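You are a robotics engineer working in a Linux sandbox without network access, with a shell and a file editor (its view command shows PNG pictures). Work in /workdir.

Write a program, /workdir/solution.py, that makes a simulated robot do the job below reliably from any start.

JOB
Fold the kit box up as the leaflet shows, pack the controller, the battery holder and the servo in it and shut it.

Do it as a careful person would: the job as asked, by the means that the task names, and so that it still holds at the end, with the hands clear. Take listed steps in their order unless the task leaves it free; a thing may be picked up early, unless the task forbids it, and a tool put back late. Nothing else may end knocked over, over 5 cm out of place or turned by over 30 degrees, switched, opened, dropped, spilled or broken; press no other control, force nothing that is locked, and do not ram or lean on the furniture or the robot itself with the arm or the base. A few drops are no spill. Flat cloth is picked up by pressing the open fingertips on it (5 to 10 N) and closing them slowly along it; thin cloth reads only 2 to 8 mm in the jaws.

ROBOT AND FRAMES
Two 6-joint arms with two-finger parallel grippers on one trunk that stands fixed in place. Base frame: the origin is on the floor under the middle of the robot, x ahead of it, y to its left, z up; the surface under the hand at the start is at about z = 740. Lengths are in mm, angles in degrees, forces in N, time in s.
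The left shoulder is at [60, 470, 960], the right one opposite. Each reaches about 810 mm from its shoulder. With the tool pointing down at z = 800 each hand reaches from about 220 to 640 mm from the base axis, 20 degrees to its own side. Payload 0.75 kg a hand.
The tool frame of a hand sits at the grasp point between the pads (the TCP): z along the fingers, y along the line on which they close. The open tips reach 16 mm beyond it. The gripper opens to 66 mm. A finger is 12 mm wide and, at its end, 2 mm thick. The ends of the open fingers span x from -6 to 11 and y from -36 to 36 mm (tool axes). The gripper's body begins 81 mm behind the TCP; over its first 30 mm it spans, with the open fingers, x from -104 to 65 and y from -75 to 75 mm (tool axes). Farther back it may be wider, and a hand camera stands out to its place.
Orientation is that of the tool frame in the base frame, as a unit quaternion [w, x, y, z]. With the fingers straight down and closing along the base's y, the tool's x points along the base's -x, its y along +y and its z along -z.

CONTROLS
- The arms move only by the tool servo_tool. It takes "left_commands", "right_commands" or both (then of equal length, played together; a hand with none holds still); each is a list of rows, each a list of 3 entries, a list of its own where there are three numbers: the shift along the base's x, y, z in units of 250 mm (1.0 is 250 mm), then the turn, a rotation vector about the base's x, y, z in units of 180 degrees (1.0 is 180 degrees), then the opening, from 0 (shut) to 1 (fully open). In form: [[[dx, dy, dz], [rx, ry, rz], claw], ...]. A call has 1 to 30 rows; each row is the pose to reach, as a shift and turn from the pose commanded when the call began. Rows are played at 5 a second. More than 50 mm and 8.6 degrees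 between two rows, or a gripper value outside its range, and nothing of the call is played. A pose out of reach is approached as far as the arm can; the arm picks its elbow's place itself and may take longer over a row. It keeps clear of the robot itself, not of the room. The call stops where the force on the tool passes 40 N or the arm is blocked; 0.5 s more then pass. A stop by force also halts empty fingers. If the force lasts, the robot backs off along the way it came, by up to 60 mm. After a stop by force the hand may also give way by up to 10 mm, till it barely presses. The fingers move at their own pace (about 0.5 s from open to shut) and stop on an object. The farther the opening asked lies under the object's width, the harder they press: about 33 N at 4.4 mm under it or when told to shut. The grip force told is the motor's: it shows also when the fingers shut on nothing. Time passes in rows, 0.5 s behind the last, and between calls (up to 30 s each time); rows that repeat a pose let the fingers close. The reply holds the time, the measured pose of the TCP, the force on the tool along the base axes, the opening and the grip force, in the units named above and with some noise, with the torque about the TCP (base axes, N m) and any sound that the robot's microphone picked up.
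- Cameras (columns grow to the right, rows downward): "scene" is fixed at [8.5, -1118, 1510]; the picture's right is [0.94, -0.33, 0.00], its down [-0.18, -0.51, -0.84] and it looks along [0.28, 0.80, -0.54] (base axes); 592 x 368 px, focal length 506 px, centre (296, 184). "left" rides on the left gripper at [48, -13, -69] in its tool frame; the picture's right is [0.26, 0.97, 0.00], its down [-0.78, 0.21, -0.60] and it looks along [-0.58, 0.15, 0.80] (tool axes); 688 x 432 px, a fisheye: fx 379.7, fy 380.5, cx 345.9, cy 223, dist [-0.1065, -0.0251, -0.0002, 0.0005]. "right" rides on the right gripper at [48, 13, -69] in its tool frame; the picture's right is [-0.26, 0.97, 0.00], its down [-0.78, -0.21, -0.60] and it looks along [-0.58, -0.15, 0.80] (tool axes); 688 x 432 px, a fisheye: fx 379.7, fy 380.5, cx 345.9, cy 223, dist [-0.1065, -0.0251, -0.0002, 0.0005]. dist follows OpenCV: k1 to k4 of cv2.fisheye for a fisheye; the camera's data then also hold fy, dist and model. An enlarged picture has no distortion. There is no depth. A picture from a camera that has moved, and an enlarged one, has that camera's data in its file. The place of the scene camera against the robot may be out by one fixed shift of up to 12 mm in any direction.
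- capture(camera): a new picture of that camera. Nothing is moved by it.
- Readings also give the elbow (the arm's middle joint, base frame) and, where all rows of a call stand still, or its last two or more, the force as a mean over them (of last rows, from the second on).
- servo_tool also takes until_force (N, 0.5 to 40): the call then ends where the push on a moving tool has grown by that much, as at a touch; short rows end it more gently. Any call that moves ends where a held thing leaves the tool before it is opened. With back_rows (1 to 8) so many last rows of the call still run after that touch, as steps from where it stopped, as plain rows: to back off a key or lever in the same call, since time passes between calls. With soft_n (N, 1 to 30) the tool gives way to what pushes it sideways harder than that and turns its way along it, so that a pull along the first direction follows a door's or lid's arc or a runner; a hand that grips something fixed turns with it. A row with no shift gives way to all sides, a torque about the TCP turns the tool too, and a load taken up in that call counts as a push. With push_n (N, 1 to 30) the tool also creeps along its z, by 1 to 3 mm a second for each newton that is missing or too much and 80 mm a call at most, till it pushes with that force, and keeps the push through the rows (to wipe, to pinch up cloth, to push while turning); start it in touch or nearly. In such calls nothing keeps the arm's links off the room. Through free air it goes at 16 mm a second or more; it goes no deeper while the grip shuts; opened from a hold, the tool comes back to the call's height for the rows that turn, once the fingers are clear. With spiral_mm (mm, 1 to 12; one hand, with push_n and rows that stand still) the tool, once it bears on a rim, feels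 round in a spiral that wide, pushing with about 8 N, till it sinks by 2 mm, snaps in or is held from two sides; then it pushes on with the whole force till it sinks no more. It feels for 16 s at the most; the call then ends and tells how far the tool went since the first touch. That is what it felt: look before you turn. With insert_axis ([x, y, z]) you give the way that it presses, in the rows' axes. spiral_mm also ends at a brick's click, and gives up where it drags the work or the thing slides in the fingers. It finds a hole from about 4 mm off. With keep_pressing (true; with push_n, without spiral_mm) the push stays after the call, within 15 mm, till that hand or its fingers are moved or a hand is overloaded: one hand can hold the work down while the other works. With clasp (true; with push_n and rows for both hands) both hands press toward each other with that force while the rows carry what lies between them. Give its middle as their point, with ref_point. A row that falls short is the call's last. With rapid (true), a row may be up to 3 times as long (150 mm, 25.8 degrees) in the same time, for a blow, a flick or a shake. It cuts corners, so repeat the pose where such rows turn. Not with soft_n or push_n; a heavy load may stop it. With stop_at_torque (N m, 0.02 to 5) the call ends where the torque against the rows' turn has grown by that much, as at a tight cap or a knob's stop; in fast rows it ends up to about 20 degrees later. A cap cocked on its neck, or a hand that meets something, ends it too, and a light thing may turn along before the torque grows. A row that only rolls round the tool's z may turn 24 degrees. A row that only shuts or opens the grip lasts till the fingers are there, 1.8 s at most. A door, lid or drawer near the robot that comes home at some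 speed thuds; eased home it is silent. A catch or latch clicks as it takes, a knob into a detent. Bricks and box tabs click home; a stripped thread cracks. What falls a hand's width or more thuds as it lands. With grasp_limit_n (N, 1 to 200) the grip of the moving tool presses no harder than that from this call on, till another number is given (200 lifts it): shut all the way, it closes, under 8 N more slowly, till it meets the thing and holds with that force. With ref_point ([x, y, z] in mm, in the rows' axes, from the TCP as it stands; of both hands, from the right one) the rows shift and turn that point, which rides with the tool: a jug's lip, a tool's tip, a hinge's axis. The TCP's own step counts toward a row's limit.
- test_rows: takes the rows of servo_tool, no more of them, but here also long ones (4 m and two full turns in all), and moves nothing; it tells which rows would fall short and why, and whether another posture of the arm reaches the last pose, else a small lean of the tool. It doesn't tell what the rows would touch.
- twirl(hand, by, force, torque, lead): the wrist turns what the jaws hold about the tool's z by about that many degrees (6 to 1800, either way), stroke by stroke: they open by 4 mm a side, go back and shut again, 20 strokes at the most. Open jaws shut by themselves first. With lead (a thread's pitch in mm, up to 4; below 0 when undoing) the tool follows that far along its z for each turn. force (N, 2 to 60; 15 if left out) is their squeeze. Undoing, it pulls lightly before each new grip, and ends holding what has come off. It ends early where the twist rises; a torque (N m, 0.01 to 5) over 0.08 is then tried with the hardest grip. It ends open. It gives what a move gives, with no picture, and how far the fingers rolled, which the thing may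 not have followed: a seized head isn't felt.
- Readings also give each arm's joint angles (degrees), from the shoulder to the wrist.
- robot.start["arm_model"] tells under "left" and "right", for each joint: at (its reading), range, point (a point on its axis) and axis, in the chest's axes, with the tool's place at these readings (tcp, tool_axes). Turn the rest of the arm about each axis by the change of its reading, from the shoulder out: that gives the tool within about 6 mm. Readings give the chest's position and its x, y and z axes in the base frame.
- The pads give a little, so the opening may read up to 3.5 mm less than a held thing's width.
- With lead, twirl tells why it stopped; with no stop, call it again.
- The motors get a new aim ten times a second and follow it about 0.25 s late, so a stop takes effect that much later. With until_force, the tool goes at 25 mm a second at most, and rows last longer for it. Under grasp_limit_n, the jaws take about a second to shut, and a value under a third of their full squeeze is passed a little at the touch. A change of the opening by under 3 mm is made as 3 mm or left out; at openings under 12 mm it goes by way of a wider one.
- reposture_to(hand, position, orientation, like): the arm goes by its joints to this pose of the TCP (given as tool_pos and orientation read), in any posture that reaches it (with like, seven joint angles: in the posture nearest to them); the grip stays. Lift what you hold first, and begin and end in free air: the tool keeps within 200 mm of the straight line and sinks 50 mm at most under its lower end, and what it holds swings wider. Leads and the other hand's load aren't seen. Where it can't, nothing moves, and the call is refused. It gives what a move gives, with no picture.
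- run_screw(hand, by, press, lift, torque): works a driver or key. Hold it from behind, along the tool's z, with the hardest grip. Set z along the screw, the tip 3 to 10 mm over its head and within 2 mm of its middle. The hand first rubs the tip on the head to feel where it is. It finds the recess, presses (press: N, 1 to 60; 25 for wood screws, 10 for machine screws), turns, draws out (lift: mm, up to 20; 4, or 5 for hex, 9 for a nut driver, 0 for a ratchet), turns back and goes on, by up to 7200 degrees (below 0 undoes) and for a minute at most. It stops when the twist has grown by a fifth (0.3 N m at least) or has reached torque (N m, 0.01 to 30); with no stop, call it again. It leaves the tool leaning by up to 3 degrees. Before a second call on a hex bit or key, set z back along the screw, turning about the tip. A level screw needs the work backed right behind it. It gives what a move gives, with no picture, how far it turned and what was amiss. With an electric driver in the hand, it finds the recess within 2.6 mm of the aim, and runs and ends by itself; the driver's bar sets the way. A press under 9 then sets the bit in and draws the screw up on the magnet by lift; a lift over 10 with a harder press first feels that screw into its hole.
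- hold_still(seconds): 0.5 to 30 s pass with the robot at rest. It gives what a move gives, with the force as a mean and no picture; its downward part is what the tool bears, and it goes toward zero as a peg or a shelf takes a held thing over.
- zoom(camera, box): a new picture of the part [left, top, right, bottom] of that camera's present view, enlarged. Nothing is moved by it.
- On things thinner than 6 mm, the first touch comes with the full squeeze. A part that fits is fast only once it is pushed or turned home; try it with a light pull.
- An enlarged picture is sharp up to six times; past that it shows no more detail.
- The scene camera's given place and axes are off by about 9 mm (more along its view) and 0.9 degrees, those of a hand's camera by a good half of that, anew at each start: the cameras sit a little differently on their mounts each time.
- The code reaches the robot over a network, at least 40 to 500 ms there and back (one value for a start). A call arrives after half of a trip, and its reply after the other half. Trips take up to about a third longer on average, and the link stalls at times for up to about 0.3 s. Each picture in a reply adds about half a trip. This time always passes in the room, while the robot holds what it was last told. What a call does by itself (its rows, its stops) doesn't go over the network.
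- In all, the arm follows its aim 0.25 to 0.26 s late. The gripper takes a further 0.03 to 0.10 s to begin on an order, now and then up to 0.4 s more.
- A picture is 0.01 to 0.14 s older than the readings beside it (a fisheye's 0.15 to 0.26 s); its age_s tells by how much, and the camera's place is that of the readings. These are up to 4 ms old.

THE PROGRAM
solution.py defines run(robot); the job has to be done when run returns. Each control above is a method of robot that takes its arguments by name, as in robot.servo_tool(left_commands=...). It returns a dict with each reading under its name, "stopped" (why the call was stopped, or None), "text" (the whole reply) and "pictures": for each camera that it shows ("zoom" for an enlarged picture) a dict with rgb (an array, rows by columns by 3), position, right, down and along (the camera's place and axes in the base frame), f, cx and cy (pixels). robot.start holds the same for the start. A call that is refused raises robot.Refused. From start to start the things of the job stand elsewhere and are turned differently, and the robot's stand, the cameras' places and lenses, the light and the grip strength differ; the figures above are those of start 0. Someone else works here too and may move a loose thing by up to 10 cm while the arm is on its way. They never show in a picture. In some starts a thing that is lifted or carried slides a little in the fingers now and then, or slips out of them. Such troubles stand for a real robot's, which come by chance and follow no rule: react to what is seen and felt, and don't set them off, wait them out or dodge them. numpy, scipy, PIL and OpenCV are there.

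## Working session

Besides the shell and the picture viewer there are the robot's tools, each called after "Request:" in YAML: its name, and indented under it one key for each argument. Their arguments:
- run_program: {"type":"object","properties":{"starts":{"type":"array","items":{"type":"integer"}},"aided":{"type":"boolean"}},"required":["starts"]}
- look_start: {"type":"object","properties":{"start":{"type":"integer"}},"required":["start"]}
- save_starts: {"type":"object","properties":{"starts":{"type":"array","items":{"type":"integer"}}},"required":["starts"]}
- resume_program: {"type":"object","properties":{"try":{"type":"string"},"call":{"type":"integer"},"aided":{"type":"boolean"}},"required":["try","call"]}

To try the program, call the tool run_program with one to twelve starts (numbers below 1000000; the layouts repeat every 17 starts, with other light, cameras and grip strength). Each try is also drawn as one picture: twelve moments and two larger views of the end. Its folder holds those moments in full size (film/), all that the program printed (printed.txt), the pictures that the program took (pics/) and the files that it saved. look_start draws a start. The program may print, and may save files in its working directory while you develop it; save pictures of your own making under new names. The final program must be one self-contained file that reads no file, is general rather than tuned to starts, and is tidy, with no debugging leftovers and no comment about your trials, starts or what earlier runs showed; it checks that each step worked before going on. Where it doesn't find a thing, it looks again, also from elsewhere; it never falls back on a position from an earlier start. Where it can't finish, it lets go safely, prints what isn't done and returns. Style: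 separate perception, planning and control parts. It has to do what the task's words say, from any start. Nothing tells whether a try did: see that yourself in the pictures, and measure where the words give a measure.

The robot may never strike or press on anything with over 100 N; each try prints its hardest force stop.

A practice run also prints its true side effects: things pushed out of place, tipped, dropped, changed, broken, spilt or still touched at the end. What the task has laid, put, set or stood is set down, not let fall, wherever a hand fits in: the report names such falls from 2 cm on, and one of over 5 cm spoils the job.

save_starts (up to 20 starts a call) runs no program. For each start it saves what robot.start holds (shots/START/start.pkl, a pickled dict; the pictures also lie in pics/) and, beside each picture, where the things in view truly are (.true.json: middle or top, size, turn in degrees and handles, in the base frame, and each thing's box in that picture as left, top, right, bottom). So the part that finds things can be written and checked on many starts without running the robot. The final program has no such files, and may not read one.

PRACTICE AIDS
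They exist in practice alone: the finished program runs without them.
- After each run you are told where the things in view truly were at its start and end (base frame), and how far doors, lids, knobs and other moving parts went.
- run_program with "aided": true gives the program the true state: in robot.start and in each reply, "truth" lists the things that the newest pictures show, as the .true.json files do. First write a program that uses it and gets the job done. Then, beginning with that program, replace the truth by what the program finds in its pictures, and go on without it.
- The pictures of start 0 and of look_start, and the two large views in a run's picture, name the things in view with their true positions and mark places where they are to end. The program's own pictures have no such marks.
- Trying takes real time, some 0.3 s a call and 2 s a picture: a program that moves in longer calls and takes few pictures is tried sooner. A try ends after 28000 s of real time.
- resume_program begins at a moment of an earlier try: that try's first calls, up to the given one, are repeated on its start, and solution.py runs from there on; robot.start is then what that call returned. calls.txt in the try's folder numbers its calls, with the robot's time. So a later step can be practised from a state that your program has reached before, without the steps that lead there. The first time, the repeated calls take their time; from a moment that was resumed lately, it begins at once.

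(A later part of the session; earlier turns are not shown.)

```bash
cd /workdir && cat src/e_job.py
```

```text
# ----------------------------------------------------------------------------------------
# Job: looking, moving and holding, as all steps need them
# ----------------------------------------------------------------------------------------

BASE = on_table((0, 0, 0))
REST = {"left": tip((400, 115, 75), attitude(71, -8, 25), FULL_OPENING),
        "right": tip((370, -310, 130), attitude(70, 0, -10), FULL_OPENING)}
FULL_SQUEEZE = 200


def apart(place, other):
    """How far two places differ, in mm; a degree counts as 2.5 mm."""
    return np.abs(np.subtract(place[:3], other[:3]) * [1, 1, 2.5]).max()


class Bench:
    """The robot at its table, with what it knows of the things there."""

    def __init__(self, robot):
        self.robot = robot
        self.calibrations = {name: Calibration(name, robot.start) for name in SIDES}
        self.motion = Motion(robot, self.calibrations)
        self.arms = self.motion.arms
        self.tracker, self.room, self.parts = Tracker(self.calibrations), Room(), {}
        self.front_grip = None
        for name in SIDES:
            self.calibrations[name].seat_camera(Picture(name, robot.start["pictures"][name]))

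    def picture(self, camera):
        picture = Picture(camera, self.robot.capture(camera=camera)["pictures"][camera])
        if camera in SIDES and not self.calibrations[camera].seated and self.arms[camera].width > FULL_OPENING - 1:
            self.calibrations[camera].seat_camera(picture)
        return picture

    def look(self, hand):
        return self.tracker.update(self.picture(hand))

    def confirm(self, hand):
        """A last look before touching: the box must still be where the hand's way was planned for."""
        expected = self.tracker.place
        self.look(hand)
        if apart(expected, self.tracker.place) > 20:
            raise Failed("the box has moved")

    def measure(self, hinge, hand):
        """A hinge's angle, from where the hand is or else from other sides."""
        frames = panel_frames(self.tracker.angles)
        middle = frames[hinge].apply(PANELS[hinge].outline.mean(0))
        choices = [((yaw,), -2 * abs(about_z(yaw)[:, 0] @ frames[hinge].R[:, 2])) for yaw in range(0, 360, 45)]
        self.look(hand)
        while self.tracker.doubt(hinge) > 4:
            if len(choices) < 5:
                raise Failed(f"the {hinge} does not show")
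            best = self.choose(hand, lambda yaw: [view_towards(middle, yaw, middle[2] + 95)], choices)
            choices = [choice for choice in choices if choice[0] != best]
            self.go(100, **{hand: view_towards(middle, *best, middle[2] + 95)})
            self.look(hand)
        return self.tracker.angles[hinge]

    def jostled(self):
        self.tracker.moved(self.tracker.place, 4)

    def do(self, frame=None, squeeze=FULL_SQUEEZE, **paths):
        """Follow paths that are given in the box frame or in another."""
        self.motion.play({name: placed(frame or self.tracker.box, path) for name, path in paths.items()}, grasp_limit_n=squeeze)

    def go(self, height=70, frame=None, **targets):
        """Through free air, at a height or above it, to waypoints."""
        targets = {name: placed(frame or self.tracker.box, [target])[0] for name, target in targets.items()}
        paths = {name: transit(self.arms[name], target, height) for name, target in targets.items() if not self.is_at(name, target, 1)}
        if paths:
            self.motion.play(paths, free=True)

    def is_at(self, hand, point, tolerance):
        arm = self.arms[hand]
        return np.abs(np.r_[arm.goal.twist_to(point.pose), arm.opening - point.opening, arm.push - point.push]).max() < tolerance

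    def rest(self, hand):
        """The hand's resting place in the box frame."""
        return placed(self.tracker.box.inverse() @ BASE, [REST[hand]])[0]

    def strain(self, hand, path, frame=None, other=None):
        """The path's strain while the other hand stays or goes to a waypoint in the box frame."""
        idle = self.arms[OTHER[hand]]
        other = placed(self.tracker.box, [other])[0] if other else Waypoint(idle.goal, idle.opening, FAST)
        return strain(self.arms[hand], placed(frame or self.tracker.box, path), other, self.room)

    def choose(self, hand, plan, choices, frame=None, other=None):
        """The choice whose path, plan(*choice), suits the hand best."""
        return min(choices, key=lambda choice: choice[1] + self.strain(hand, plan(*choice[0]), frame, other))[0]

    def best_attitude(self, hand, plan, choices, frame=None, other=None):
        return attitude(*self.choose(hand, lambda *lean: plan(attitude(*lean)), choices, frame, other))

    def hold_down(self, hand, hold, **targets):
        """One hand presses on the box, unless it does so already, while the other goes to a waypoint."""
        if self.is_at(hand, placed(self.tracker.box, hold)[-1], 7):
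            self.go(**targets)
        else:
            self.go(**{hand: hold[0]}, **targets)
            self.do(**{hand: hold})

    def hold_front(self):
        """The left hand takes the double front wall, unless it has it already."""
        if self.front_grip is None:
            path = hold_front(self.best_attitude("left", hold_front, leaning((0,), (-10, 0, -20))))
            self.go(left=path[0]._replace(opening=FULL_OPENING))
            self.confirm("left")
            self.front_grip = self.grip("left", path, WALL_THICKNESS)
        return self.front_grip

    def grip(self, hand, path, width, frame=None, squeeze=FULL_SQUEEZE):
        """Follow a path that shuts on a thing of a width; gives the grip at the height where it took hold."""
        arm = self.arms[hand]
        self.do(frame, squeeze, **{hand: path})
        if not max(1, width - 4.5) < arm.width < width + 4.5:
            raise Failed(f"the {hand} hand has shut on {arm.width:.0f} mm, not on {width:.0f} mm")
        return lifted(path[-1], arm.pose.p[2] - arm.goal.p[2])

    def release_front(self):
        if self.front_grip is not None:
            grip, self.front_grip = self.front_grip, None
            self.do(left=let_go(grip, 30, 42))

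    def carry_box(self, hand, grip, place):
        """Slide the box, held by a grip, to a place."""
        if apart(place, self.tracker.place) > 6:
            self.motion.play({hand: carry(grip, self.tracker.place, place, self.tracker.angles, self.room)})
            self.tracker.moved(place, 6)

    def back_off(self):
        """Both hands loosen their hold and draw back from the box."""
        self.front_grip = None
        for step in (15, 15, 40):
            low = {name: Waypoint(arm.pose, min(arm.width + 20, FULL_OPENING), BRISK)
                   for name, arm in self.arms.items() if arm.pose.p[2] < TABLE_Z + 100 or arm.width < FULL_OPENING - 10}
            if low:
                with suppress(Failed):
                    self.motion.play({name: dwell(loose, 0.4) + [loose._replace(pose=loose.pose @ Pose(-step * UP))]
                                      for name, loose in low.items()}, grasp_limit_n=FULL_SQUEEZE)
        self.tracker.moved(self.tracker.place, 12)
        self.tracker.folded("floor", 0, 0.5)


# ----------------------------------------------------------------------------------------
# Job: the steps. Each starts from what is seen and raises Failed unless it has worked.
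# ----------------------------------------------------------------------------------------

FOLDING_PLACE, PACKING_PLACE, SHUTTING_PLACE = (400, -55, -4), (400, 85, -4), (380, -30, -8)
TAB_PLACES = {"far wing": (392, -48, -14), "near wing": (400, -48, -2), "flap": (400, -48, -2)}
SEARCH_POINTS = ((360, 300), (510, 280), (370, 130), (520, 120), (350, -10), (500, -10), (620, 220), (430, 420))
PART_SQUEEZE = 20
ATTEMPTS = 5


def require(condition, complaint):
    if not condition:
        raise Failed(complaint)


class Job(Bench):
    def steps(self):
        return [("find the box", self.survey),
                *[(f"get the {name} out of the way", partial(self.clear_away, name)) for name in PARTS],
                ("raise one side", partial(self.raise_sides, 1)),
                ("raise the other side", partial(self.raise_sides, 2)),
                *[(f"fold in the {ear_name(s, end)}", partial(self.fold_ear, s, end)) for end in (-1, 1) for s in (-1, 1)],
                ("roll in the front wall", self.fold_front),
                *[(f"fold up the {tab}", partial(self.fold_tab, tab)) for tab in TAB_PLACES],
                *[(f"pack the {name}", partial(self.pack, name)) for name in PACKING],
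                ("shut the lid", self.shut_lid)]

    def attempt(self, title, step):
        for _ in range(ATTEMPTS):
            try:
                step()
                return True
            except Failed as trouble:
                print(f"Could not {title}: {trouble}.")
                self.back_off()
                with suppress(Failed):
                    self.look_round()
        return False

    def look_round(self):
        """Both hands look where the box is and how far its panels stand up."""
        views = {"left": view_towards((400, -20, 0), -75, 170), "right": view_towards((400, -160, 0), 75, 170)}
        height = 230 if self.lid_turn() > 35 else 150
        self.go(height, BASE, **views)
        for hand in SIDES:
            self.look(hand)
        for hinge in HINGES:
            if self.tracker.doubt(hinge) > 6 and hinge != "top":
                with suppress(Failed):
                    self.measure(hinge, "left" if PANELS[hinge].crease[1] > 0 or self.lid_turn() > 35 else "right")
                self.go(height, BASE, **views)

    def survey(self):
        """Finds the flat box and, from several views of it, calibrates the arms and maps the table."""
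        scene = self.picture("scene")
        self.tracker.moved(locate_box(scene, scene.told, self.tracker.angles, FOLDING_PLACE, np.arange(-180, 180, 6)), 30)
        y = self.tracker.place[1]
        left, pictures = max(y + 170, 20), []
        for views in ((((300, left - 20, 150), (-45, 0, 0)), ((300, y - 160, 150), (45, 0, 0))),
                      (((420, left + 30, 120), (-115, 5, 20)), ((440, y - 180, 120), (120, 10, -15))),
                      (((360, left, 110), (-90, 0, 10)), ((360, y - 130, 110), (80, 0, -5)))):
            self.go(0, BASE, **{hand: tip(point, attitude(*lean), FULL_OPENING) for hand, (point, lean) in zip(SIDES, views)})
            for picture in map(self.picture, SIDES):
                if self.calibrations[picture.camera].seated and self.tracker.update(picture):
                    pictures.append(picture)
        require(all(sum(picture.camera == hand for picture in pictures) > 1 for hand in SIDES), "it does not show")
        self.room.add_blank(self.tracker.box)
        for picture in pictures:
            self.scan(picture)

    # The parts

    def scan(self, picture):
        """Note the bare table and the parts in a picture; gives the parts that it shows."""
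        camera = self.calibrations[picture.camera].camera_of(picture)
        self.room.add(picture, camera)
        seen = {name: find_part(picture, camera, part) for name, part in PARTS.items()}
        seen = {name: place for name, place in seen.items() if place is not None}
        self.parts.update(seen)
        return seen

    def search(self, wanted):
        """The left hand looks over the table until wanted() holds."""
        for turned, (x, y) in product((0, -70), SEARCH_POINTS):
            if wanted():
                return
            yaw = heading(*([x, y] - shoulder(SIDES["left"])[:2])) + turned
            self.go(100, BASE, left=view_towards((x, y, 0), yaw, 170), right=REST["right"])
            self.scan(self.picture("left"))
        require(wanted(), "it is nowhere to be seen")

    def view_part(self, name, place, grip):
        """The part's place as seen from close by, with its yaw counted as in the place expected."""
        self.go(75, on_table(place), left=view_of(grip))
        self.parts.pop(name, None)
        require(name in self.scan(self.picture("left")), "it is not where it was")
        seen = self.parts[name]
        return np.r_[seen[:2], place[2] + wrap(seen[2] - place[2], 180), seen[3]]

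    def move_part(self, name, targets, height, tolerance):
        """The left hand carries a part, with the fingertips at a height, to the one of targets() that
        suits it best, sets it down and sees that it lies there."""
        part = PARTS[name]
        self.go(100, BASE, right=REST["right"])
        for _ in range(ATTEMPTS):
            expected = self.parts[name]
            grip = part_grip(part, *self.choose("left", lambda *lean: [part_grip(part, *lean)], GRIP_CHOICES, on_table(expected)))
            place = self.view_part(name, expected, grip)
            if apart(place, expected) < 25:
                break
        target = min(targets(), key=lambda spot: self.strain("left", [grip], on_table(spot)))
        held = self.grip("left", close_on(grip, 50), part.width, on_table(place), PART_SQUEEZE)
        del self.parts[name]
        try:
            self.set_down(part, held, target, height)
        except Failed:
            if self.arms["left"].width > part.width - 4:
                self.set_down(part, held, place, height)
            raise
        require(apart(self.view_part(name, target, grip), target) < tolerance, "it lies askew")

    def set_down(self, part, held, place, height):
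        self.go(height, on_table(place), left=lifted(held, 10))
        require(self.arms["left"].width > part.width - 8, "it has slipped out of the fingers")
        self.do(on_table(place), PART_SQUEEZE, left=dwell(held._replace(speed=SLOW, push=-2 * UP), 0.8) + let_go(held, part.width + 10, 25))

    def clear_away(self, name):
        """Moves a part that lies where the box is to be folded."""
        def targets():
            place, others = self.parts[name], [self.parts[other] for other in PARTS if other != name]
            return [(*parking_spot(place, others, self.room), place[2] + turned) for turned in range(-135, 136, 45)]

        self.search(lambda: len(self.parts) == len(PARTS) and self.room.has_shown(SEARCH_POINTS[:2]))
        if self.parts[name][1] < PARKING_Y - 20:
            self.move_part(name, targets, 44, 25)

    def pack(self, name):
        def targets():
            spot = self.tracker.box.apply([*PACKING[name], 0])
            return [(*spot[:2], self.tracker.place[2] + turned, CARD) for turned in (0, 180)]

        place = station(PACKING_PLACE, self.tracker.angles, self.room)
        if apart(place, self.tracker.place) > 30:
            self.carry_box("left", lifted(self.hold_front(), 2), place)
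        self.release_front()
        self.go(75, left=view_towards((0, 20, 0), -45, 110), right=self.rest("right"))
        self.jostled()
        require(self.look("left"), "the box does not show")
        self.search(lambda: name in self.parts)
        self.move_part(name, targets, 72, 12)

    # The tray

    def raise_sides(self, count):
        """Raises the side that is easier to get at, until so many stand."""
        angles = self.tracker.angles
        lying = [s for s in ACROSS if angles[side_name(s)] < 78]
        if len(lying) > 2 - count:
            s = min(lying, key=lambda s: self.plan_pinch(s)[0] - 1000 * (angles[side_name(s)] > 9))
            if angles[side_name(s)] <= 9:
                self.start_side(s)
            self.return_to_station()
            self.fold_side(s)

    def folding_place(self):
        flat = self.tracker.angles["far side"] < 60
        fingers = [(152, -50, 3)] if flat else [(134, v, 19) for v in (-115, 115)]
        return station(FOLDING_PLACE, self.tracker.angles, self.room, fingers)

    def plan_pinch(self, s):
        """Cost, yaw and lean of the right hand for pinching a back ear here and tipping it up at the folding place."""
        there, rest = on_table(self.folding_place()), self.rest("left")
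        return min((own + self.strain("right", slit_pinch(s, yaw, roll, lean)[2:3], other=rest)
                    + self.strain("right", start_side(s, yaw, lean), there, rest), yaw, lean)
                   for (yaw, roll, lean), own in leaning((90, -90), (1.3,), (0, -10, -20)))

    def fetch_by_ear(self, s):
        """The right hand pinches a flat back ear from edge to edge and slides the box to the folding place.
        A fingertip that sticks before the slit was pressed too hard, one that skates over it too lightly."""
        _, yaw, lean = self.plan_pinch(s)
        right, force = self.arms["right"], 4.0 - 0.5 * s
        for roll in (1.5, 0.3, 2.7, -0.9):
            pinch = slit_pinch(s, yaw, roll, lean, force)
            self.go(right=lifted(pinch[0], 30), left=self.rest("left"))
            self.confirm("right")
            with suppress(Stopped):
                self.do(right=pinch)
                if abs(right.width - EAR_WIDTH) < 0.6:
                    break
            force *= 0.6 if right.width > EAR_WIDTH else 1.2
            self.do(right=let_go(pinch[2], pinch[2].opening, 10))
            self.jostled()
        else:
            raise Failed("the fingers get no hold of the ear")
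        self.carry_box("right", lifted(pinched_side(s, yaw, lean, 0), 5), self.folding_place())
        require(right.width > EAR_WIDTH - 1.5, "it has slipped out of the fingers")
        return yaw, lean

    def start_side(self, s):
        path = start_side(s, *self.fetch_by_ear(s))
        self.tracker.folded(side_name(s), 14, 7)
        self.tracker.folded(ear_name(s, -1), 0, 3)
        self.do(right=path)
        self.jostled()
        require(self.measure(side_name(s), "right") > 9, "it lies flat again")

    def return_to_station(self):
        """Brings the box back to the folding place if it has got away from there."""
        place, angles = self.folding_place(), self.tracker.angles
        if apart(place, self.tracker.place) < 32:
            return
        standing = [s for s in ACROSS if angles[side_name(s)] > 60]
        if not standing:
            s = min(ACROSS, key=lambda s: angles[side_name(s)])
            self.do(right=let_go(pinched_side(s, *self.fetch_by_ear(s), 0), 58))
            return
        ways = [(hand, hold_side(s, -45 * side, angles[side_name(s)], attitude(yaw, 0, -20 * side)))
                for (hand, side), s, yaw in product(SIDES.items(), standing, (90, -90))]
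        hand, path = min(ways, key=lambda way: sum(self.strain(*way, frame, self.rest(OTHER[way[0]])) for frame in (None, on_table(place))))
        self.go(**{hand: path[0], OTHER[hand]: lifted(self.rest(OTHER[hand]), 40)})
        grip = self.grip(hand, path, CARD)
        self.carry_box(hand, lifted(grip, 2), place)
        self.do(**{hand: let_go(grip, FULL_OPENING, 70)})
        self.look(hand)

    def fold_side(self, s):
        hold = HOLD_FLOOR["left"]
        leans = leaning((90, -90), (15 * s, 10 * s, 5 * s, 0), (0, -10, -20, -30), 6)
        there, back = fold_over(s, self.best_attitude("right", lambda R: fold_over(s, R)[0], leans, other=hold[-1]))
        self.hold_down("left", hold, right=there[0])
        self.confirm("right")
        self.tracker.folded(side_name(s), 72, 25)
        for end in (-1, 1):
            self.tracker.folded(ear_name(s, end), -22, 10)
        self.do(right=there)
        self.robot.hold_still(seconds=8)
        self.do(right=back)
        self.jostled()
        require(self.measure(side_name(s), "right") >= 78, "it leans outwards")

    def fold_ear(self, s, end):
        self.return_to_station()
        hand, ear = "left" if end > 0 else "right", ear_name(s, end)
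        hold = HOLD_ENDS[OTHER[hand]]
        plan = partial(swing_ear, s, end, 141 if end > 0 else 147)
        leans = leaning((-90, 90), (-10 * s,), (20 * end, 30 * end))
        there, back = plan(*self.choose(hand, lambda *lean: plan(*lean)[0], leans, other=hold[-1]))
        self.hold_down(OTHER[hand], hold, **{hand: there[0]})
        self.tracker.folded(ear, 75, 25)
        self.tracker.folded(side_name(s), self.tracker.angles[side_name(s)], 4)
        self.do(**{hand: there})
        self.robot.hold_still(seconds=6)
        self.do(**{hand: back})
        self.jostled()
        require(self.measure(ear, hand) >= 70, "it springs open")

    def fold_front(self):
        self.return_to_station()
        if self.tracker.angles["front"] < 25:
            self.start_front()
        if not self.motion.clicks:
            self.roll_front()
        path = square_wall(self.best_attitude("left", square_wall, leaning((90, -90), (0, -10))))
        self.go(left=path[0])
        self.do(left=path)
        require(self.arms["left"].pose.p[2] > TABLE_Z + WALL - 10, "it does not stay up")
        self.do(left=path[:1])
        require(self.motion.clicks, "its tabs have not clicked home")
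        self.jostled()
        for hinge in TRAY_HINGES:
            self.tracker.folded(hinge, 90, 1)

    def start_front(self):
        """Tips the tray so that its front end stays off the table, and raises the front wall from below."""
        plan = partial(tip_tray, self.tracker.angles["near side"], 42)
        path = plan(self.best_attitude("left", plan, leaning((90, -90), (0,), (25, 15)), other=HOLD_ENDS["right"][-1]))
        self.hold_down("right", HOLD_ENDS["right"], left=path[0])
        self.tracker.folded("back", 9, 5)
        self.do(left=path, squeeze=5)
        under, up = raise_front()
        self.go(110, left=under[0])
        self.do(left=under)
        self.go(40, right=lifted(HOLD_FLOOR["right"][0], 10))
        self.do(right=HOLD_FLOOR["right"])
        self.tracker.folded("front", 35, 20)
        self.do(left=up)
        self.go(0, left=roll_in(40, 0)[0]._replace(opening=FULL_OPENING))
        self.jostled()
        require(self.measure("front", "left") >= 25, "it lies flat again")

    def roll_front(self):
        angles = self.tracker.angles
        path = roll_in(angles["front"], max(0, angles["top"] + angles["inner"]))
        self.hold_down("right", HOLD_FLOOR["right"], left=path[0])
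        for hinge in ("front", "top", "inner"):
            self.tracker.folded(hinge, 45, 20)
        self.do(left=path + bite_wall())
        for _ in range(3):
            if self.arms["left"].width > WALL_THICKNESS + 2.5:
                self.do(left=rock_wall())
        require(self.arms["left"].width < WALL_THICKNESS + 3, "the inner wall does not go in")
        self.do(right=[lifted(HOLD_FLOOR["right"][0], 28)])
        self.do(left=seat_wall(), squeeze=5)

    # The lid

    def tilt_tray(self, wish):
        """The left hand slides the tray to a place and tips it forward, which lifts the lid off the table."""
        grip = self.hold_front()
        self.carry_box("left", lifted(grip, 2), station(wish, self.tracker.angles, self.room))
        right = Waypoint(self.tracker.box.inverse() @ self.arms["right"].goal, FULL_OPENING, FAST)
        self.do(left=[grip._replace(push=-15 * UP), tilted(grip._replace(push=-15 * UP), 17)],
                right=[lifted(right, max(0, 165 - right.pose.p[2]), FAST)])
        self.tracker.folded("floor", 16, 2)
        self.tracker.folded("back", self.tracker.angles["back"], 3)

    def lid_frame(self, lowered=0.0):
        """The lid as it hangs, a little low to be safe, or on its way down to the table."""
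        angles = self.tracker.angles
        angles["back"] -= 3
        return panel_frames({hinge: angle * (1 - lowered) for hinge, angle in angles.items()})["lid"]

    def lower_tray(self, **paths):
        self.do(left=[self.front_grip._replace(push=-10 * UP)], **paths)
        self.tracker.folded("floor", 0, 0.5)

    def fold_tab(self, tab):
        least = 68 if tab == "flap" else 87.5
        if self.tracker.angles[tab] >= least and self.tracker.doubt(tab) < 4:
            return
        self.tilt_tray(TAB_PLACES[tab])
        leans = leaning((0,), (0, 10, 20)) if tab == "flap" else leaning((90,), (0,), (0, -10, 10, 20, -20))
        catch, lid = partial(catch_tab, tab, self.tracker.angles[tab]), self.tracker.box @ self.lid_frame()
        catch = catch(self.best_attitude("right", lambda R: catch(R)[1:], leans, lid))
        self.go(165, lid, right=catch[0])
        self.confirm("right")
        self.tracker.folded(tab, 70, 28)
        self.do(right=placed(self.lid_frame(), catch))
        require(1 < self.arms["right"].width < 8, "the fingers have missed it")
        if tab == "flap":
            self.bend_flap(leans)
        else:
            self.crease_wing(tab, leans)
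        self.tracker.folded("back", 0, 3)
        self.tracker.folded("lid", 0, 2)
        self.jostled()
        require(self.measure(tab, "right") >= least, "it leans outwards")

    def bend_flap(self, leans):
        lid = self.tracker.box @ self.lid_frame()
        there, back = roll_tab("flap", 135, self.best_attitude("right", lambda R: roll_tab("flap", 135, R)[0], leans, lid))
        self.do(lid, right=there)
        self.robot.hold_still(seconds=8)
        self.do(lid, right=back)
        self.lower_tray()

    def crease_wing(self, wing, leans):
        R = self.best_attitude("right", lambda R: roll_tab(wing, 130, R)[0], leans)
        over, (flat, back) = roll_tab(wing, 130, R)[0], crease_wing(wing, R)
        self.lower_tray(right=[placed(self.lid_frame(lowered), over)[0] for lowered in (0.3, 0.65, 1)] + over + flat + dwell(flat[-1], 1.6) + back)

    def lid_turn(self):
        """How far the lid has come over: 0 on the table, 180 when shut."""
        return self.tracker.angles["back"] + self.tracker.angles["lid"]

    def shut_lid(self):
        home = behind_lid(89, 90, 0, speed=SLOW)
        if self.lid_turn() < 160:
            self.raise_lid()
            self.tuck_in()
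        else:
            self.go(130, left=self.rest("left"), right=lifted(home, 70))
        self.lower_lid("lid", right=[home, home._replace(push=-2.5 * UP)])
        self.robot.hold_still(seconds=8)
        self.do(right=[home, lifted(home, 20, SLOW)])
        self.go(left=view_towards((0, 20, 50), -75, 110), right=self.rest("right"))
        self.tracker.folded("back", 88, 1)
        self.tracker.folded("lid", 90, 20)
        self.jostled()
        self.measure("lid", "left")
        require(self.lid_turn() > 174, "it comes open again")

    def raise_lid(self):
        """The right hand goes behind the lid and stands it up while the left hand holds the tray."""
        def behind(out):
            angles = self.tracker.angles
            point = behind_lid(angles["back"], angles["lid"], FULL_OPENING, angles["floor"], 26)
            return point._replace(pose=point.pose.shifted(-out * ALONG_V))

        self.hold_front()
        if self.lid_turn() < 35:
            self.tilt_tray(SHUTTING_PLACE)
        self.go(165, right=lifted(behind(45), 60 * (self.lid_turn() < 35)))
        self.confirm("right")
        self.do(right=[behind(45), behind(0)])
        way = [behind_lid(back, 0, FULL_OPENING) for back in (22, 37, 50, 62, 75, 88) if back > self.lid_turn()]
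        self.tracker.folded("back", 60, 20)
        self.tracker.folded("lid", 40, 25)
        self.lower_tray(right=way + [behind_lid(89, 10, FULL_OPENING)])
        self.release_front()

    def tuck_in(self):
        """The right hand lowers the lid while the left one steadies the tray and then holds the flap back."""
        def lid(*angles):
            return [behind_lid(89, angle, np.interp(angle, [35, 55], [FULL_OPENING, 0]), speed=BRISK if angle < 60 else SLOW)
                    for angle in angles]

        self.go(0, left=STEADY_TRAY[0])
        self.do(left=STEADY_TRAY)
        self.lower_lid("wings", right=lid(22, 35, 45, 55))
        self.do(left=MAKE_WAY)
        self.lower_lid("wings", right=lid(63, 70))
        self.do(left=PUSH_FLAP)
        self.lower_lid("flap", left=GUIDE_FLAP, right=lid(75, 80))
        self.do(left=LEAVE_FLAP)

    def lower_lid(self, what, **paths):
        right = self.arms["right"]
        self.do(**paths)
        require(right.pose.p[2] - right.goal.p[2] < 12, f"the {what} would not go in")


def run(robot):
    job = Job(robot)
    steps = job.steps()
    while steps and job.attempt(*steps[0]):
        del steps[0]
    job.back_off()
    print("Not done: " + "; ".join(title for title, _ in steps) if steps else "The box is folded, packed and shut.")
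```

```bash
cd /workdir && cat src/d_planning.py
```

```text
# ----------------------------------------------------------------------------------------
# Planning: paths of the hands, in the box frame unless said otherwise
# ----------------------------------------------------------------------------------------

ALONG_U, ALONG_V = np.eye(3)[:2]
NO_PUSH = np.zeros(3)


def attitude(yaw, lean_u=0.0, lean_v=0.0):
    """A hand that points down and leans towards +u and +v. At yaw 0 it closes along v and its
    camera looks towards +u."""
    pitch, roll, _ = np.array([lean_u, lean_v, 0.0]) @ about_z(yaw)
    return about_z(yaw) @ about_x(-roll) @ about_y(pitch) @ DOWN


def tip(point, R, opening, speed=BRISK, finger=None, push=NO_PUSH):
    """A waypoint with the fingertips' lowest corner at the height of a point and their middle over
    it; with finger, a direction, only the fingertip on that side counts."""
    sides = [-1, 1] if finger is None else [np.sign(R[:, 1] @ finger)]
    middle = R @ [0, np.mean(sides) * opening / 2, 0]
    lowest = min(R[2] @ [x, s * (opening / 2 + y), 0] for s in sides for x in (-4.8, 5.0) for y in (0, 2.35))
    return Waypoint(Pose(np.subtract(point, [middle[0], middle[1], lowest]), R), opening, speed, np.asarray(push, float))


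def placed(frame, path):
    """A path given in a frame, in that frame's parent."""
    return [point._replace(pose=frame @ point.pose, push=frame.R @ point.push) for point in path]


def lifted(point, by, speed=BRISK):
    return Waypoint(point.pose.shifted(by * UP), point.opening, speed)


def dwell(point, seconds):
    return [point] * round(seconds * ROWS_PER_SECOND)


def transit(arm, target, height):
    """In the base frame: up to a height over the table, across and down to the target. The hand
    turns as it would by its joints, which keeps them within their ranges."""
    start, end = (pose.shifted(UP * max(0, TABLE_Z + height - pose.p[2])) for pose in (arm.goal, target.pose))
    first, last = arm.calibration.joints(start), arm.calibration.joints(end)
    count = 1 + int(np.abs(last - first).max() / 35)
    across = [Pose(start.p + part * (end.p - start.p), arm.calibration.hand(first + part * (last - first)).R)
              for part in np.arange(1, count + 1) / count]
    path = [Waypoint(start, arm.opening, FAST)] * int(start.p[2] > arm.goal.p[2])
    return path + [Waypoint(pose, target.opening, FAST) for pose in across + [target.pose] * int(end.p[2] > target.pose.p[2])]


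def rim_points(angles):
    frames = panel_frames(angles)
    return np.vstack([frames[name].apply(RIMS.points[RIMS.panel == k][::2]) for k, name in enumerate(HINGES)])


def carry(grip, start, end, angles, room):
    """In the base frame: the path of a hand that holds the box by a grip from one place to another,
    swerving where the leaflet is in the way."""
    rims = rim_points(angles)
    places = np.linspace(start, end, 2 + int(max(abs(end[2] - start[2]) / 7, np.linalg.norm(end - start) / 40)))
    for place in places[1:-1]:
        place[0] -= np.clip(14 - room.clearance(on_table(place).apply(rims)).min(), 0, 35)
    return [placed(on_table(place), [grip])[0] for place in places]


def strain(arm, path, other, room):
    """How ill a path in the base frame suits an arm: by its reach, its wrist's ranges, and nearness to
    the platform, to the leaflet and to the other hand, which stands at a waypoint."""
    q = np.unwrap([arm.calibration.joints(point.pose) for point in path], period=360, axis=0)
    hull = np.vstack([point.pose.apply(hand_hull(round(point.opening))) for point in path])
    reach = max(np.linalg.norm(point.pose.apply(-WRIST_TO_TIP) - shoulder(arm.side)) for point in path)
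    platform = np.maximum(hull[:, 0] - PLATFORM_EDGE, hull[:, 2] - PLATFORM_TOP).min()
    hands = cKDTree(other.pose.apply(hand_hull(round(other.opening)))).query(hull, distance_upper_bound=45)[0].min()
    excess = [(reach - 490) / 22, (30 - q[:, 4].min()) / 6, (q[:, 4].max() - 108) / 4, (np.abs(q[:, 5]).max() - 150) / 3,
              (28 - platform) / 5, (5 - room.clearance(hull).min()) / 5, (45 - hands) / 10]
    return (np.maximum(0, excess) ** 2).sum() + abs(q[0, 5] - arm.q[5]) / 200


def station(wish, angles, room, fingers=()):
    """The place for the box that is most like the wished one, yet keeps it and the given points
    for fingers off the leaflet. The near back corner must keep away from the robot."""
    points = np.vstack([rim_points(angles), *fingers])
    corner = [-HALF_WIDTH, -HALF_DEPTH, 0]

    def cost(place):
        box = on_table(place)
        overlap = max(0, 5 - room.clearance(box.apply(points)).min())
        nearer = (on_table(wish).apply(corner) - box.apply(corner))[0]
        return (overlap / 2) ** 2 + (nearer / 8) ** 2 + ((place[2] - wish[2]) / 5) ** 2

    return min((np.add(wish, [shift, -HALF_WIDTH * sin(turned), turned]) for shift in np.arange(-80.0, 1, 4) for turned in range(-8, 15, 2)), key=cost)


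def leaning(yaws, leans_u=(0,), leans_v=(0,), slack_u=20):
    """Choices (yaw, lean_u, lean_v) with a cost that grows away from the first of each lean."""
    return [((yaw, u, v), ((u - leans_u[0]) / slack_u) ** 2 + ((v - leans_v[0]) / 20) ** 2)
            for yaw in yaws for u in leans_u for v in leans_v]


def press(point, R, force=9.0):
    """Shut fingers come down on a point and stay pressing."""
    down = tip(point, R, 0, SLOW, push=-force * UP)
    return [lifted(down, 10, FAST), lifted(down, 1, SLOW), down]


HOLD_ENDS = {"left": press((0, 115, CARD), attitude(75, -8, 20)), "right": press((0, -115, CARD), attitude(-75, 0, -10))}
HOLD_FLOOR = {"left": press((0, 70, CARD), attitude(75, -8, 25), 11), "right": press((0, -35, CARD), attitude(-80, 0, -30), 12)}
SLIT_V, SLIT_U, EAR_WIDTH = -99.0, 94.7, 44.5


def slit_pinch(s, yaw, roll, lean, force=4.5):
    """One fingertip slides over the back wall into the slit beside the back ear while the other
    closes in on the ear's outer edge."""
    down = tip((s * 89, SLIT_V, 0), attitude(yaw, s * roll, lean), 62, SLOW, -s * ALONG_U, -force * UP)
    return [lifted(down, 10), lifted(down, 2, SLOW), down] + [
        down._replace(opening=opening, push=down.push * (1 + (62 - opening) / 36))
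        for opening in (58.5, 55, 51.5, 51.5, 48, 48, 48, 44.5, 44.5, 44.5, 44.5, 41, 41, 41)]


def pinched_side(s, yaw, lean, angle, push=0.0, opening=41):
    """The hand that pinches the back ear, with the side at an angle."""
    return tip((s * SLIT_U, SLIT_V, angle / 22), attitude(yaw, -s * angle, lean), max(opening, EAR_WIDTH), 1.5 * BRISK,
               -s * ALONG_U, -push * UP)._replace(opening=opening)


def start_side(s, yaw, lean):
    """Tips the pinched side up so that it keeps an angle. The finger leaves the slit upright, or it would jam."""
    loose = pinched_side(s, yaw, lean, 0, opening=58)
    return [pinched_side(s, yaw, lean, angle, push=2) for angle in (0, 24, 38, 51, 20)] + [loose, lifted(loose, 40)]


def fold_over(s, R):
    """The outer finger goes down past the edge of a side that has been started, and pushes it far over,
    so that it springs back to upright; then the finger comes back with it."""
    crease, outward = np.array([s * HALF_WIDTH, -50, 2]), s * ALONG_U

    def at(angle, force):
        return tip(crease + 43 * (cos(angle) * outward + sin(angle) * UP), R, FULL_OPENING, BRISK, outward,
                   force * (cos(angle) * UP - sin(angle) * outward))

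    beside = [tip(crease + (WALL + 6) * outward + height * UP, R, FULL_OPENING, finger=outward) for height in (55, 3)]
    there = [at(angle, np.interp(angle, [120, 155], [2, 6.5 + 1.5 * s])) for angle in np.linspace(12, 156 + 3 * s, 10)]
    back = [at(angle, 0) for angle in np.linspace(130, 76, 4)]
    return beside + there, back + [lifted(back[-1], 25)]


def swing_ear(s, end, top, yaw, lean_u, lean_v):
    """The fingers straddle the ear at one end (1 front, -1 back) of an upright side, turn with it to an angle
    and go back. They push low down and sink all the way, which keeps the side upright."""
    def at(angle, height):
        along = np.array([-s * sin(angle), end * cos(angle), 0])
        turned = np.interp(angle, [-50, 95], [-20, 95])
        R = attitude(yaw + s * end * turned, lean_u, lean_v)
        return tip([s * HALF_WIDTH, end * EAR_CREASE, height] + 47 * along, R, 46, 1.5 * BRISK,
                   [s * cos(turned), end * sin(turned), 0])

    there = [at(angle, np.interp(angle, [30, top], [19, 12])) for angle in np.linspace(-50, top, 11)]
    back = [at(angle, np.interp(angle, [95, top], [8, 12])) for angle in np.linspace(top, 95, 4)]
    clear = back[-1]._replace(pose=back[-1].pose.shifted([0, 16 * end, 0]))
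    return [lifted(there[0], 45)] + there, back[1:] + [clear, lifted(clear, 62, FAST)._replace(opening=FULL_OPENING)]


def tip_tray(side_angle, top, R):
    """A hand takes the near side and tips the tray up about the back crease and part of the way back."""
    grip = tip((-HALF_WIDTH - 34 * cos(side_angle), 55, 34), about_y(side_angle - 90) @ R, 30, SLOW)
    crease = PANELS["back"].crease
    arc = [Waypoint(Pose(crease + about_x(angle) @ (grip.pose.p - crease), grip.pose.R), 0, BRISK,
                    about_x(angle + 15) @ UP * angle / 16)
           for angle in (0, *np.linspace(0, top, 6), top, top, *np.linspace(top, 12, 5))]
    loose = arc[-1]._replace(opening=30)
    return [lifted(grip, 35), grip] + dwell(arc[0], 0.6) + arc + dwell(loose, 0.6) + [lifted(loose, 40)]


def roll_point(front, rolled, radius):
    """A point on the inner wall's outside, with the front wall at one angle and the rest rolled over it by another."""
    top = min(0.67 * rolled, 90)
    frames = panel_frames({**dict.fromkeys(HINGES, 0), "front": front, "top": top, "inner": rolled - top})
    return frames["inner"].apply([0, INNER_CREASE + radius, 0])


def raise_front():
    """The outer finger goes under the inner wall's end, stands the front wall up and comes back."""
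    def at(front, rolled, radius):
        return tip(roll_point(front, rolled, radius), attitude(0, 0, 35), FULL_OPENING, BRISK, ALONG_V)

    beside = at(2, 0, 64)
    under = [lifted(beside, 60), beside, at(3, 0, 38)]
    there = [at(front, 4 + front / 8, np.interp(front, [4, 55], [38, 32])) for front in np.linspace(12, 86, 7)]
    return under, there + there[-2:-5:-1]


def roll_in(front, rolled):
    """The inner finger takes the inner wall round and down while the outer one comes up behind the front wall."""
    def at(front, rolled, clear=0.0):
        point = roll_point(front, rolled, 34) + clear * ALONG_V
        lean = np.interp(front + rolled, [90, 150, 200, 260], [35, 18, 14, 0])
        behind = HALF_DEPTH + np.interp(rolled, [100, 130], [26, 1])
        opening = np.interp(rolled, [20, 90], [45, FULL_OPENING]) if rolled < 100 else (behind - point[1]) / cos(lean)
        push = np.interp(rolled, [15, 40, 100, 170], [0, 6, 5, 0])
        return tip(point, attitude(0, -10, lean), min(opening, FULL_OPENING), SLOW, -ALONG_V, -push * UP)

    slack = 17 * max(0.0, sin(79 - front - rolled))
    start = at(front, rolled, slack + 14)
    rise = [at(front + part * (86 - front), rolled + part * 14, slack * (1 - part))._replace(speed=BRISK)
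            for part in np.linspace(0, 1, 5)]
    return [lifted(start, 30), start] + rise + [at(87, angle) for angle in np.linspace(min(rolled + 28, 145), 145, 11)]


WALL_V, WALL_THICKNESS = 83.0, 8.4


def round_wall(inner, height, lean=0, outer=HALF_DEPTH + 1.5):
    return tip((0, inner, height), attitude(0, -10, lean), outer - inner, SLOW, -ALONG_V)


def on_wall(v, height, lean=0):
    return tip((0, v, height), attitude(0, -10, lean), 0, SLOW)


def bite_wall():
    return [round_wall(62, 15), round_wall(66, 13), round_wall(74, 13)] + dwell(on_wall(80, 12), 0.6)


def rock_wall():
    """The jaws open, sink to the rolled wall's foot, shut again and rock, which works the inner wall's tabs
    over the floor to their slots."""
    return (dwell(round_wall(55, 13, outer=100), 0.8) + [round_wall(58, 11, -3), round_wall(64, 11, -5), round_wall(72, 11, -5)]
            + dwell(on_wall(80, 12, -5), 0.8) + [point for lean in (0, 5, 8) for point in dwell(on_wall(81, 13, lean), 0.6)]
            + [on_wall(WALL_V, 12)])


def seat_wall():
    """With a light grip on the double wall: down, so that its tabs go into the slots; then up and away."""
    down = on_wall(WALL_V, 7)._replace(speed=CREEP, push=-7 * UP)
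    return dwell(on_wall(WALL_V, 12), 0.6) + dwell(down, 0.8) + [on_wall(WALL_V, 9)] + let_go(on_wall(WALL_V, 10), 30, 66)


def square_wall(R):
    """Shut fingers, set across the double wall's top, press it level."""
    down = tip((0, WALL_V - 2, WALL + CARD), R, 0, SLOW, push=-11 * UP)
    return [lifted(down, 22), lifted(down, 2, SLOW)] + dwell(down, 0.8)


def close_on(grip, height):
    """The fingers come down round a thing, settle and shut."""
    return [lifted(grip, height, FAST)] + dwell(grip, 0.6) + dwell(grip._replace(opening=0), 0.6)


def hold_front(R):
    return close_on(tip((0, WALL_V, 25), R, 48), 42)


def hold_side(s, v, angle, R):
    return close_on(tip((s * (HALF_WIDTH + 30 * cos(angle)), v, 30), R, 36), 38)


def let_go(grip, opening, height=45):
    loose = grip._replace(opening=opening, push=NO_PUSH)
    return dwell(loose, 0.4) + [lifted(loose, height)]


PACKING = {"battery holder": (-33, 27), "servo": (44, 27), "controller": (0, -41)}
PARKING_Y = 262.0
GRIP_CHOICES = [((yaw, pitch, roll), (pitch / 20) ** 2 + (roll / 5) ** 2)
                for yaw in (0, 180) for pitch in (0, 12, -12, 24, -24, 35, -35) for roll in (0, 7, -7, 14, -14, 20, -20)]


def part_grip(part, yaw, pitch, roll):
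    """In a part's frame: the open hand round it."""
    return tip((0, 0, 6 - abs(roll) / 5), attitude(yaw, pitch, roll), min(part.width + 20, FULL_OPENING), BRISK)


def parking_spot(place, others, room):
    """A bare spot in easy reach of the left hand, beside the box's ways and clear of the other parts."""
    spots = room.bare_spots(48)[:, :2]
    reach = np.linalg.norm(spots - shoulder(SIDES["left"])[:2], axis=1)
    cost = np.linalg.norm(spots - place[:2], axis=1) + 3 * np.maximum(0, np.abs(reach - 400) - 100)
    fit = (spots[:, 1] > PARKING_Y) & (spots[:, 0] > PLATFORM_EDGE + 110) & (reach < 570)
    for other in others:
        fit &= np.linalg.norm(spots - other[:2], axis=1) > 98
    if not fit.any():
        raise Failed("there is no bare spot on the table")
    return spots[fit][cost[fit].argmin()]


def view_towards(point, yaw, height):
    """The open hand, with its fingertips at a height and its camera aimed at a point."""
    back = 0.72 * (height + 85 - point[2]) - 48
    return tip([point[0] - back * cos(yaw), point[1] - back * sin(yaw), height], attitude(yaw), FULL_OPENING, FAST)


def view_of(grip):
    """From where the camera shows all that is to be gripped."""
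    return Waypoint(grip.pose @ Pose([15, 0, -75]), FULL_OPENING, FAST)


def on_tab(tab, R, angle, roll, opening, speed=BRISK, clear=0.0):
    """On the flat lid: the outer finger bears on the edge of a tab, 21 mm up from its tip."""
    panel, axis = PANELS[tab], fold_axis(tab)
    edge = panel.crease - 18 * abs(panel.outward[0]) * ALONG_V + turn(angle * axis) @ panel.outward * WING
    point = edge + turn(roll * axis) @ (-21 * UP - (2 + opening / 2) * panel.outward) + clear * panel.outward
    return Waypoint(Pose(point, turn(roll * axis) @ R), opening, speed)


def catch_tab(tab, angle, R):
    """With the lid off the table: the outer finger slants under the tab's edge, and the jaws shut while it
    follows the edge upwards. A tab that stands up already is just pinched."""
    at = partial(on_tab, tab, R)
    if angle > 35:
        roll = max(angle - 85, -22)
        around = at(angle, roll, 40, clear=18)
        return [lifted(around, 50), around] + dwell(at(roll + 85, roll, 0, SLOW), 0.6)
    beside = at(0, -28, 60, clear=20)
    return [lifted(beside, 90), beside, at(0, -28, 42, SLOW, -3), at(0, -28, 38, SLOW, -3), at(15, -26, 24, CREEP, -3),
            at(33, -24, 14, SLOW, -2), at(63, -22, 0, SLOW), at(63, -22, 0)]


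def roll_tab(tab, top, R):
    """The pinched tab is taken over to an angle; then back, and let go."""
    def pinched(angle):
        return on_tab(tab, R, angle, angle - 85, 0, 1.5 * BRISK)

    loose = pinched(0.6 * top)._replace(opening=40)
    return ([pinched(angle) for angle in np.linspace(85, top, 4)],
            [pinched(0.8 * top), pinched(0.6 * top), loose, loose, lifted(loose, 60)._replace(opening=FULL_OPENING)])


def crease_wing(wing, R):
    """With the lid on the table and a wing pinched and rolled over: the jaws open and the outer fingertip
    presses the wing flat. Then the hand lets it come up."""
    panel, axis = PANELS[wing], fold_axis(wing)

    def at(angle, radius, roll, opening, force, speed=BRISK):
        point = panel.crease - 18 * ALONG_V + turn(angle * axis) @ (radius * panel.outward - CARD / 2 * UP)
        return tip(point, turn(roll * axis) @ R, opening, speed, panel.outward, -force * UP)

    back = [at(150, 27, -8, 55, 1), at(120, 27, -8, 55, 0), at(75, 27, -8, FULL_OPENING, 0)]
    return ([at(132, 22, 35, 20, 2, SLOW), at(136, 23, 10, 35, 5), at(150, 26, -8, 50, 8), at(174, 28, -8, 50, 10.5, SLOW)],
            back + [lifted(back[-1], 55)])


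def tilted(grip, angle):
    """The hand that holds the front wall, with the tray tilted about its front edge."""
    pivot = PANELS["floor"].crease
    return grip._replace(pose=Pose(pivot + about_x(-angle) @ (grip.pose.p - pivot), about_x(-angle) @ grip.pose.R))


def behind_lid(back, lid, opening, floor=0.0, clear=0.0, speed=2 * BRISK, push=NO_PUSH):
    """The rear fingertip on the outside of the lid, near the flap, with the hinges at these angles."""
    frame = panel_frames({**dict.fromkeys(HINGES, 0), "floor": floor, "back": back, "lid": lid})["lid"]
    return tip(frame.apply([0, -LID_CREASE - 135, -clear]), attitude(0, -8, -35), opening, speed, -ALONG_V, push)


def before_flap(v, height, speed=SLOW, force=0.0):
    """Shut fingers that slant in over the front wall, out of the lid's way."""
    return tip((0, v, height), attitude(0, 0, 42), 0, speed, push=-force * UP)


STEADY_TRAY = [before_flap(72, 63), before_flap(72, 50), before_flap(72, 48, force=5)]
MAKE_WAY = [before_flap(76, 62), before_flap(102, 80, BRISK)]
PUSH_FLAP = [before_flap(84, 80), before_flap(69, 75)]
GUIDE_FLAP = [before_flap(71, 60, 25)]
LEAVE_FLAP = [before_flap(100, 75), before_flap(135, 120, FAST)._replace(opening=FULL_OPENING)]
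```

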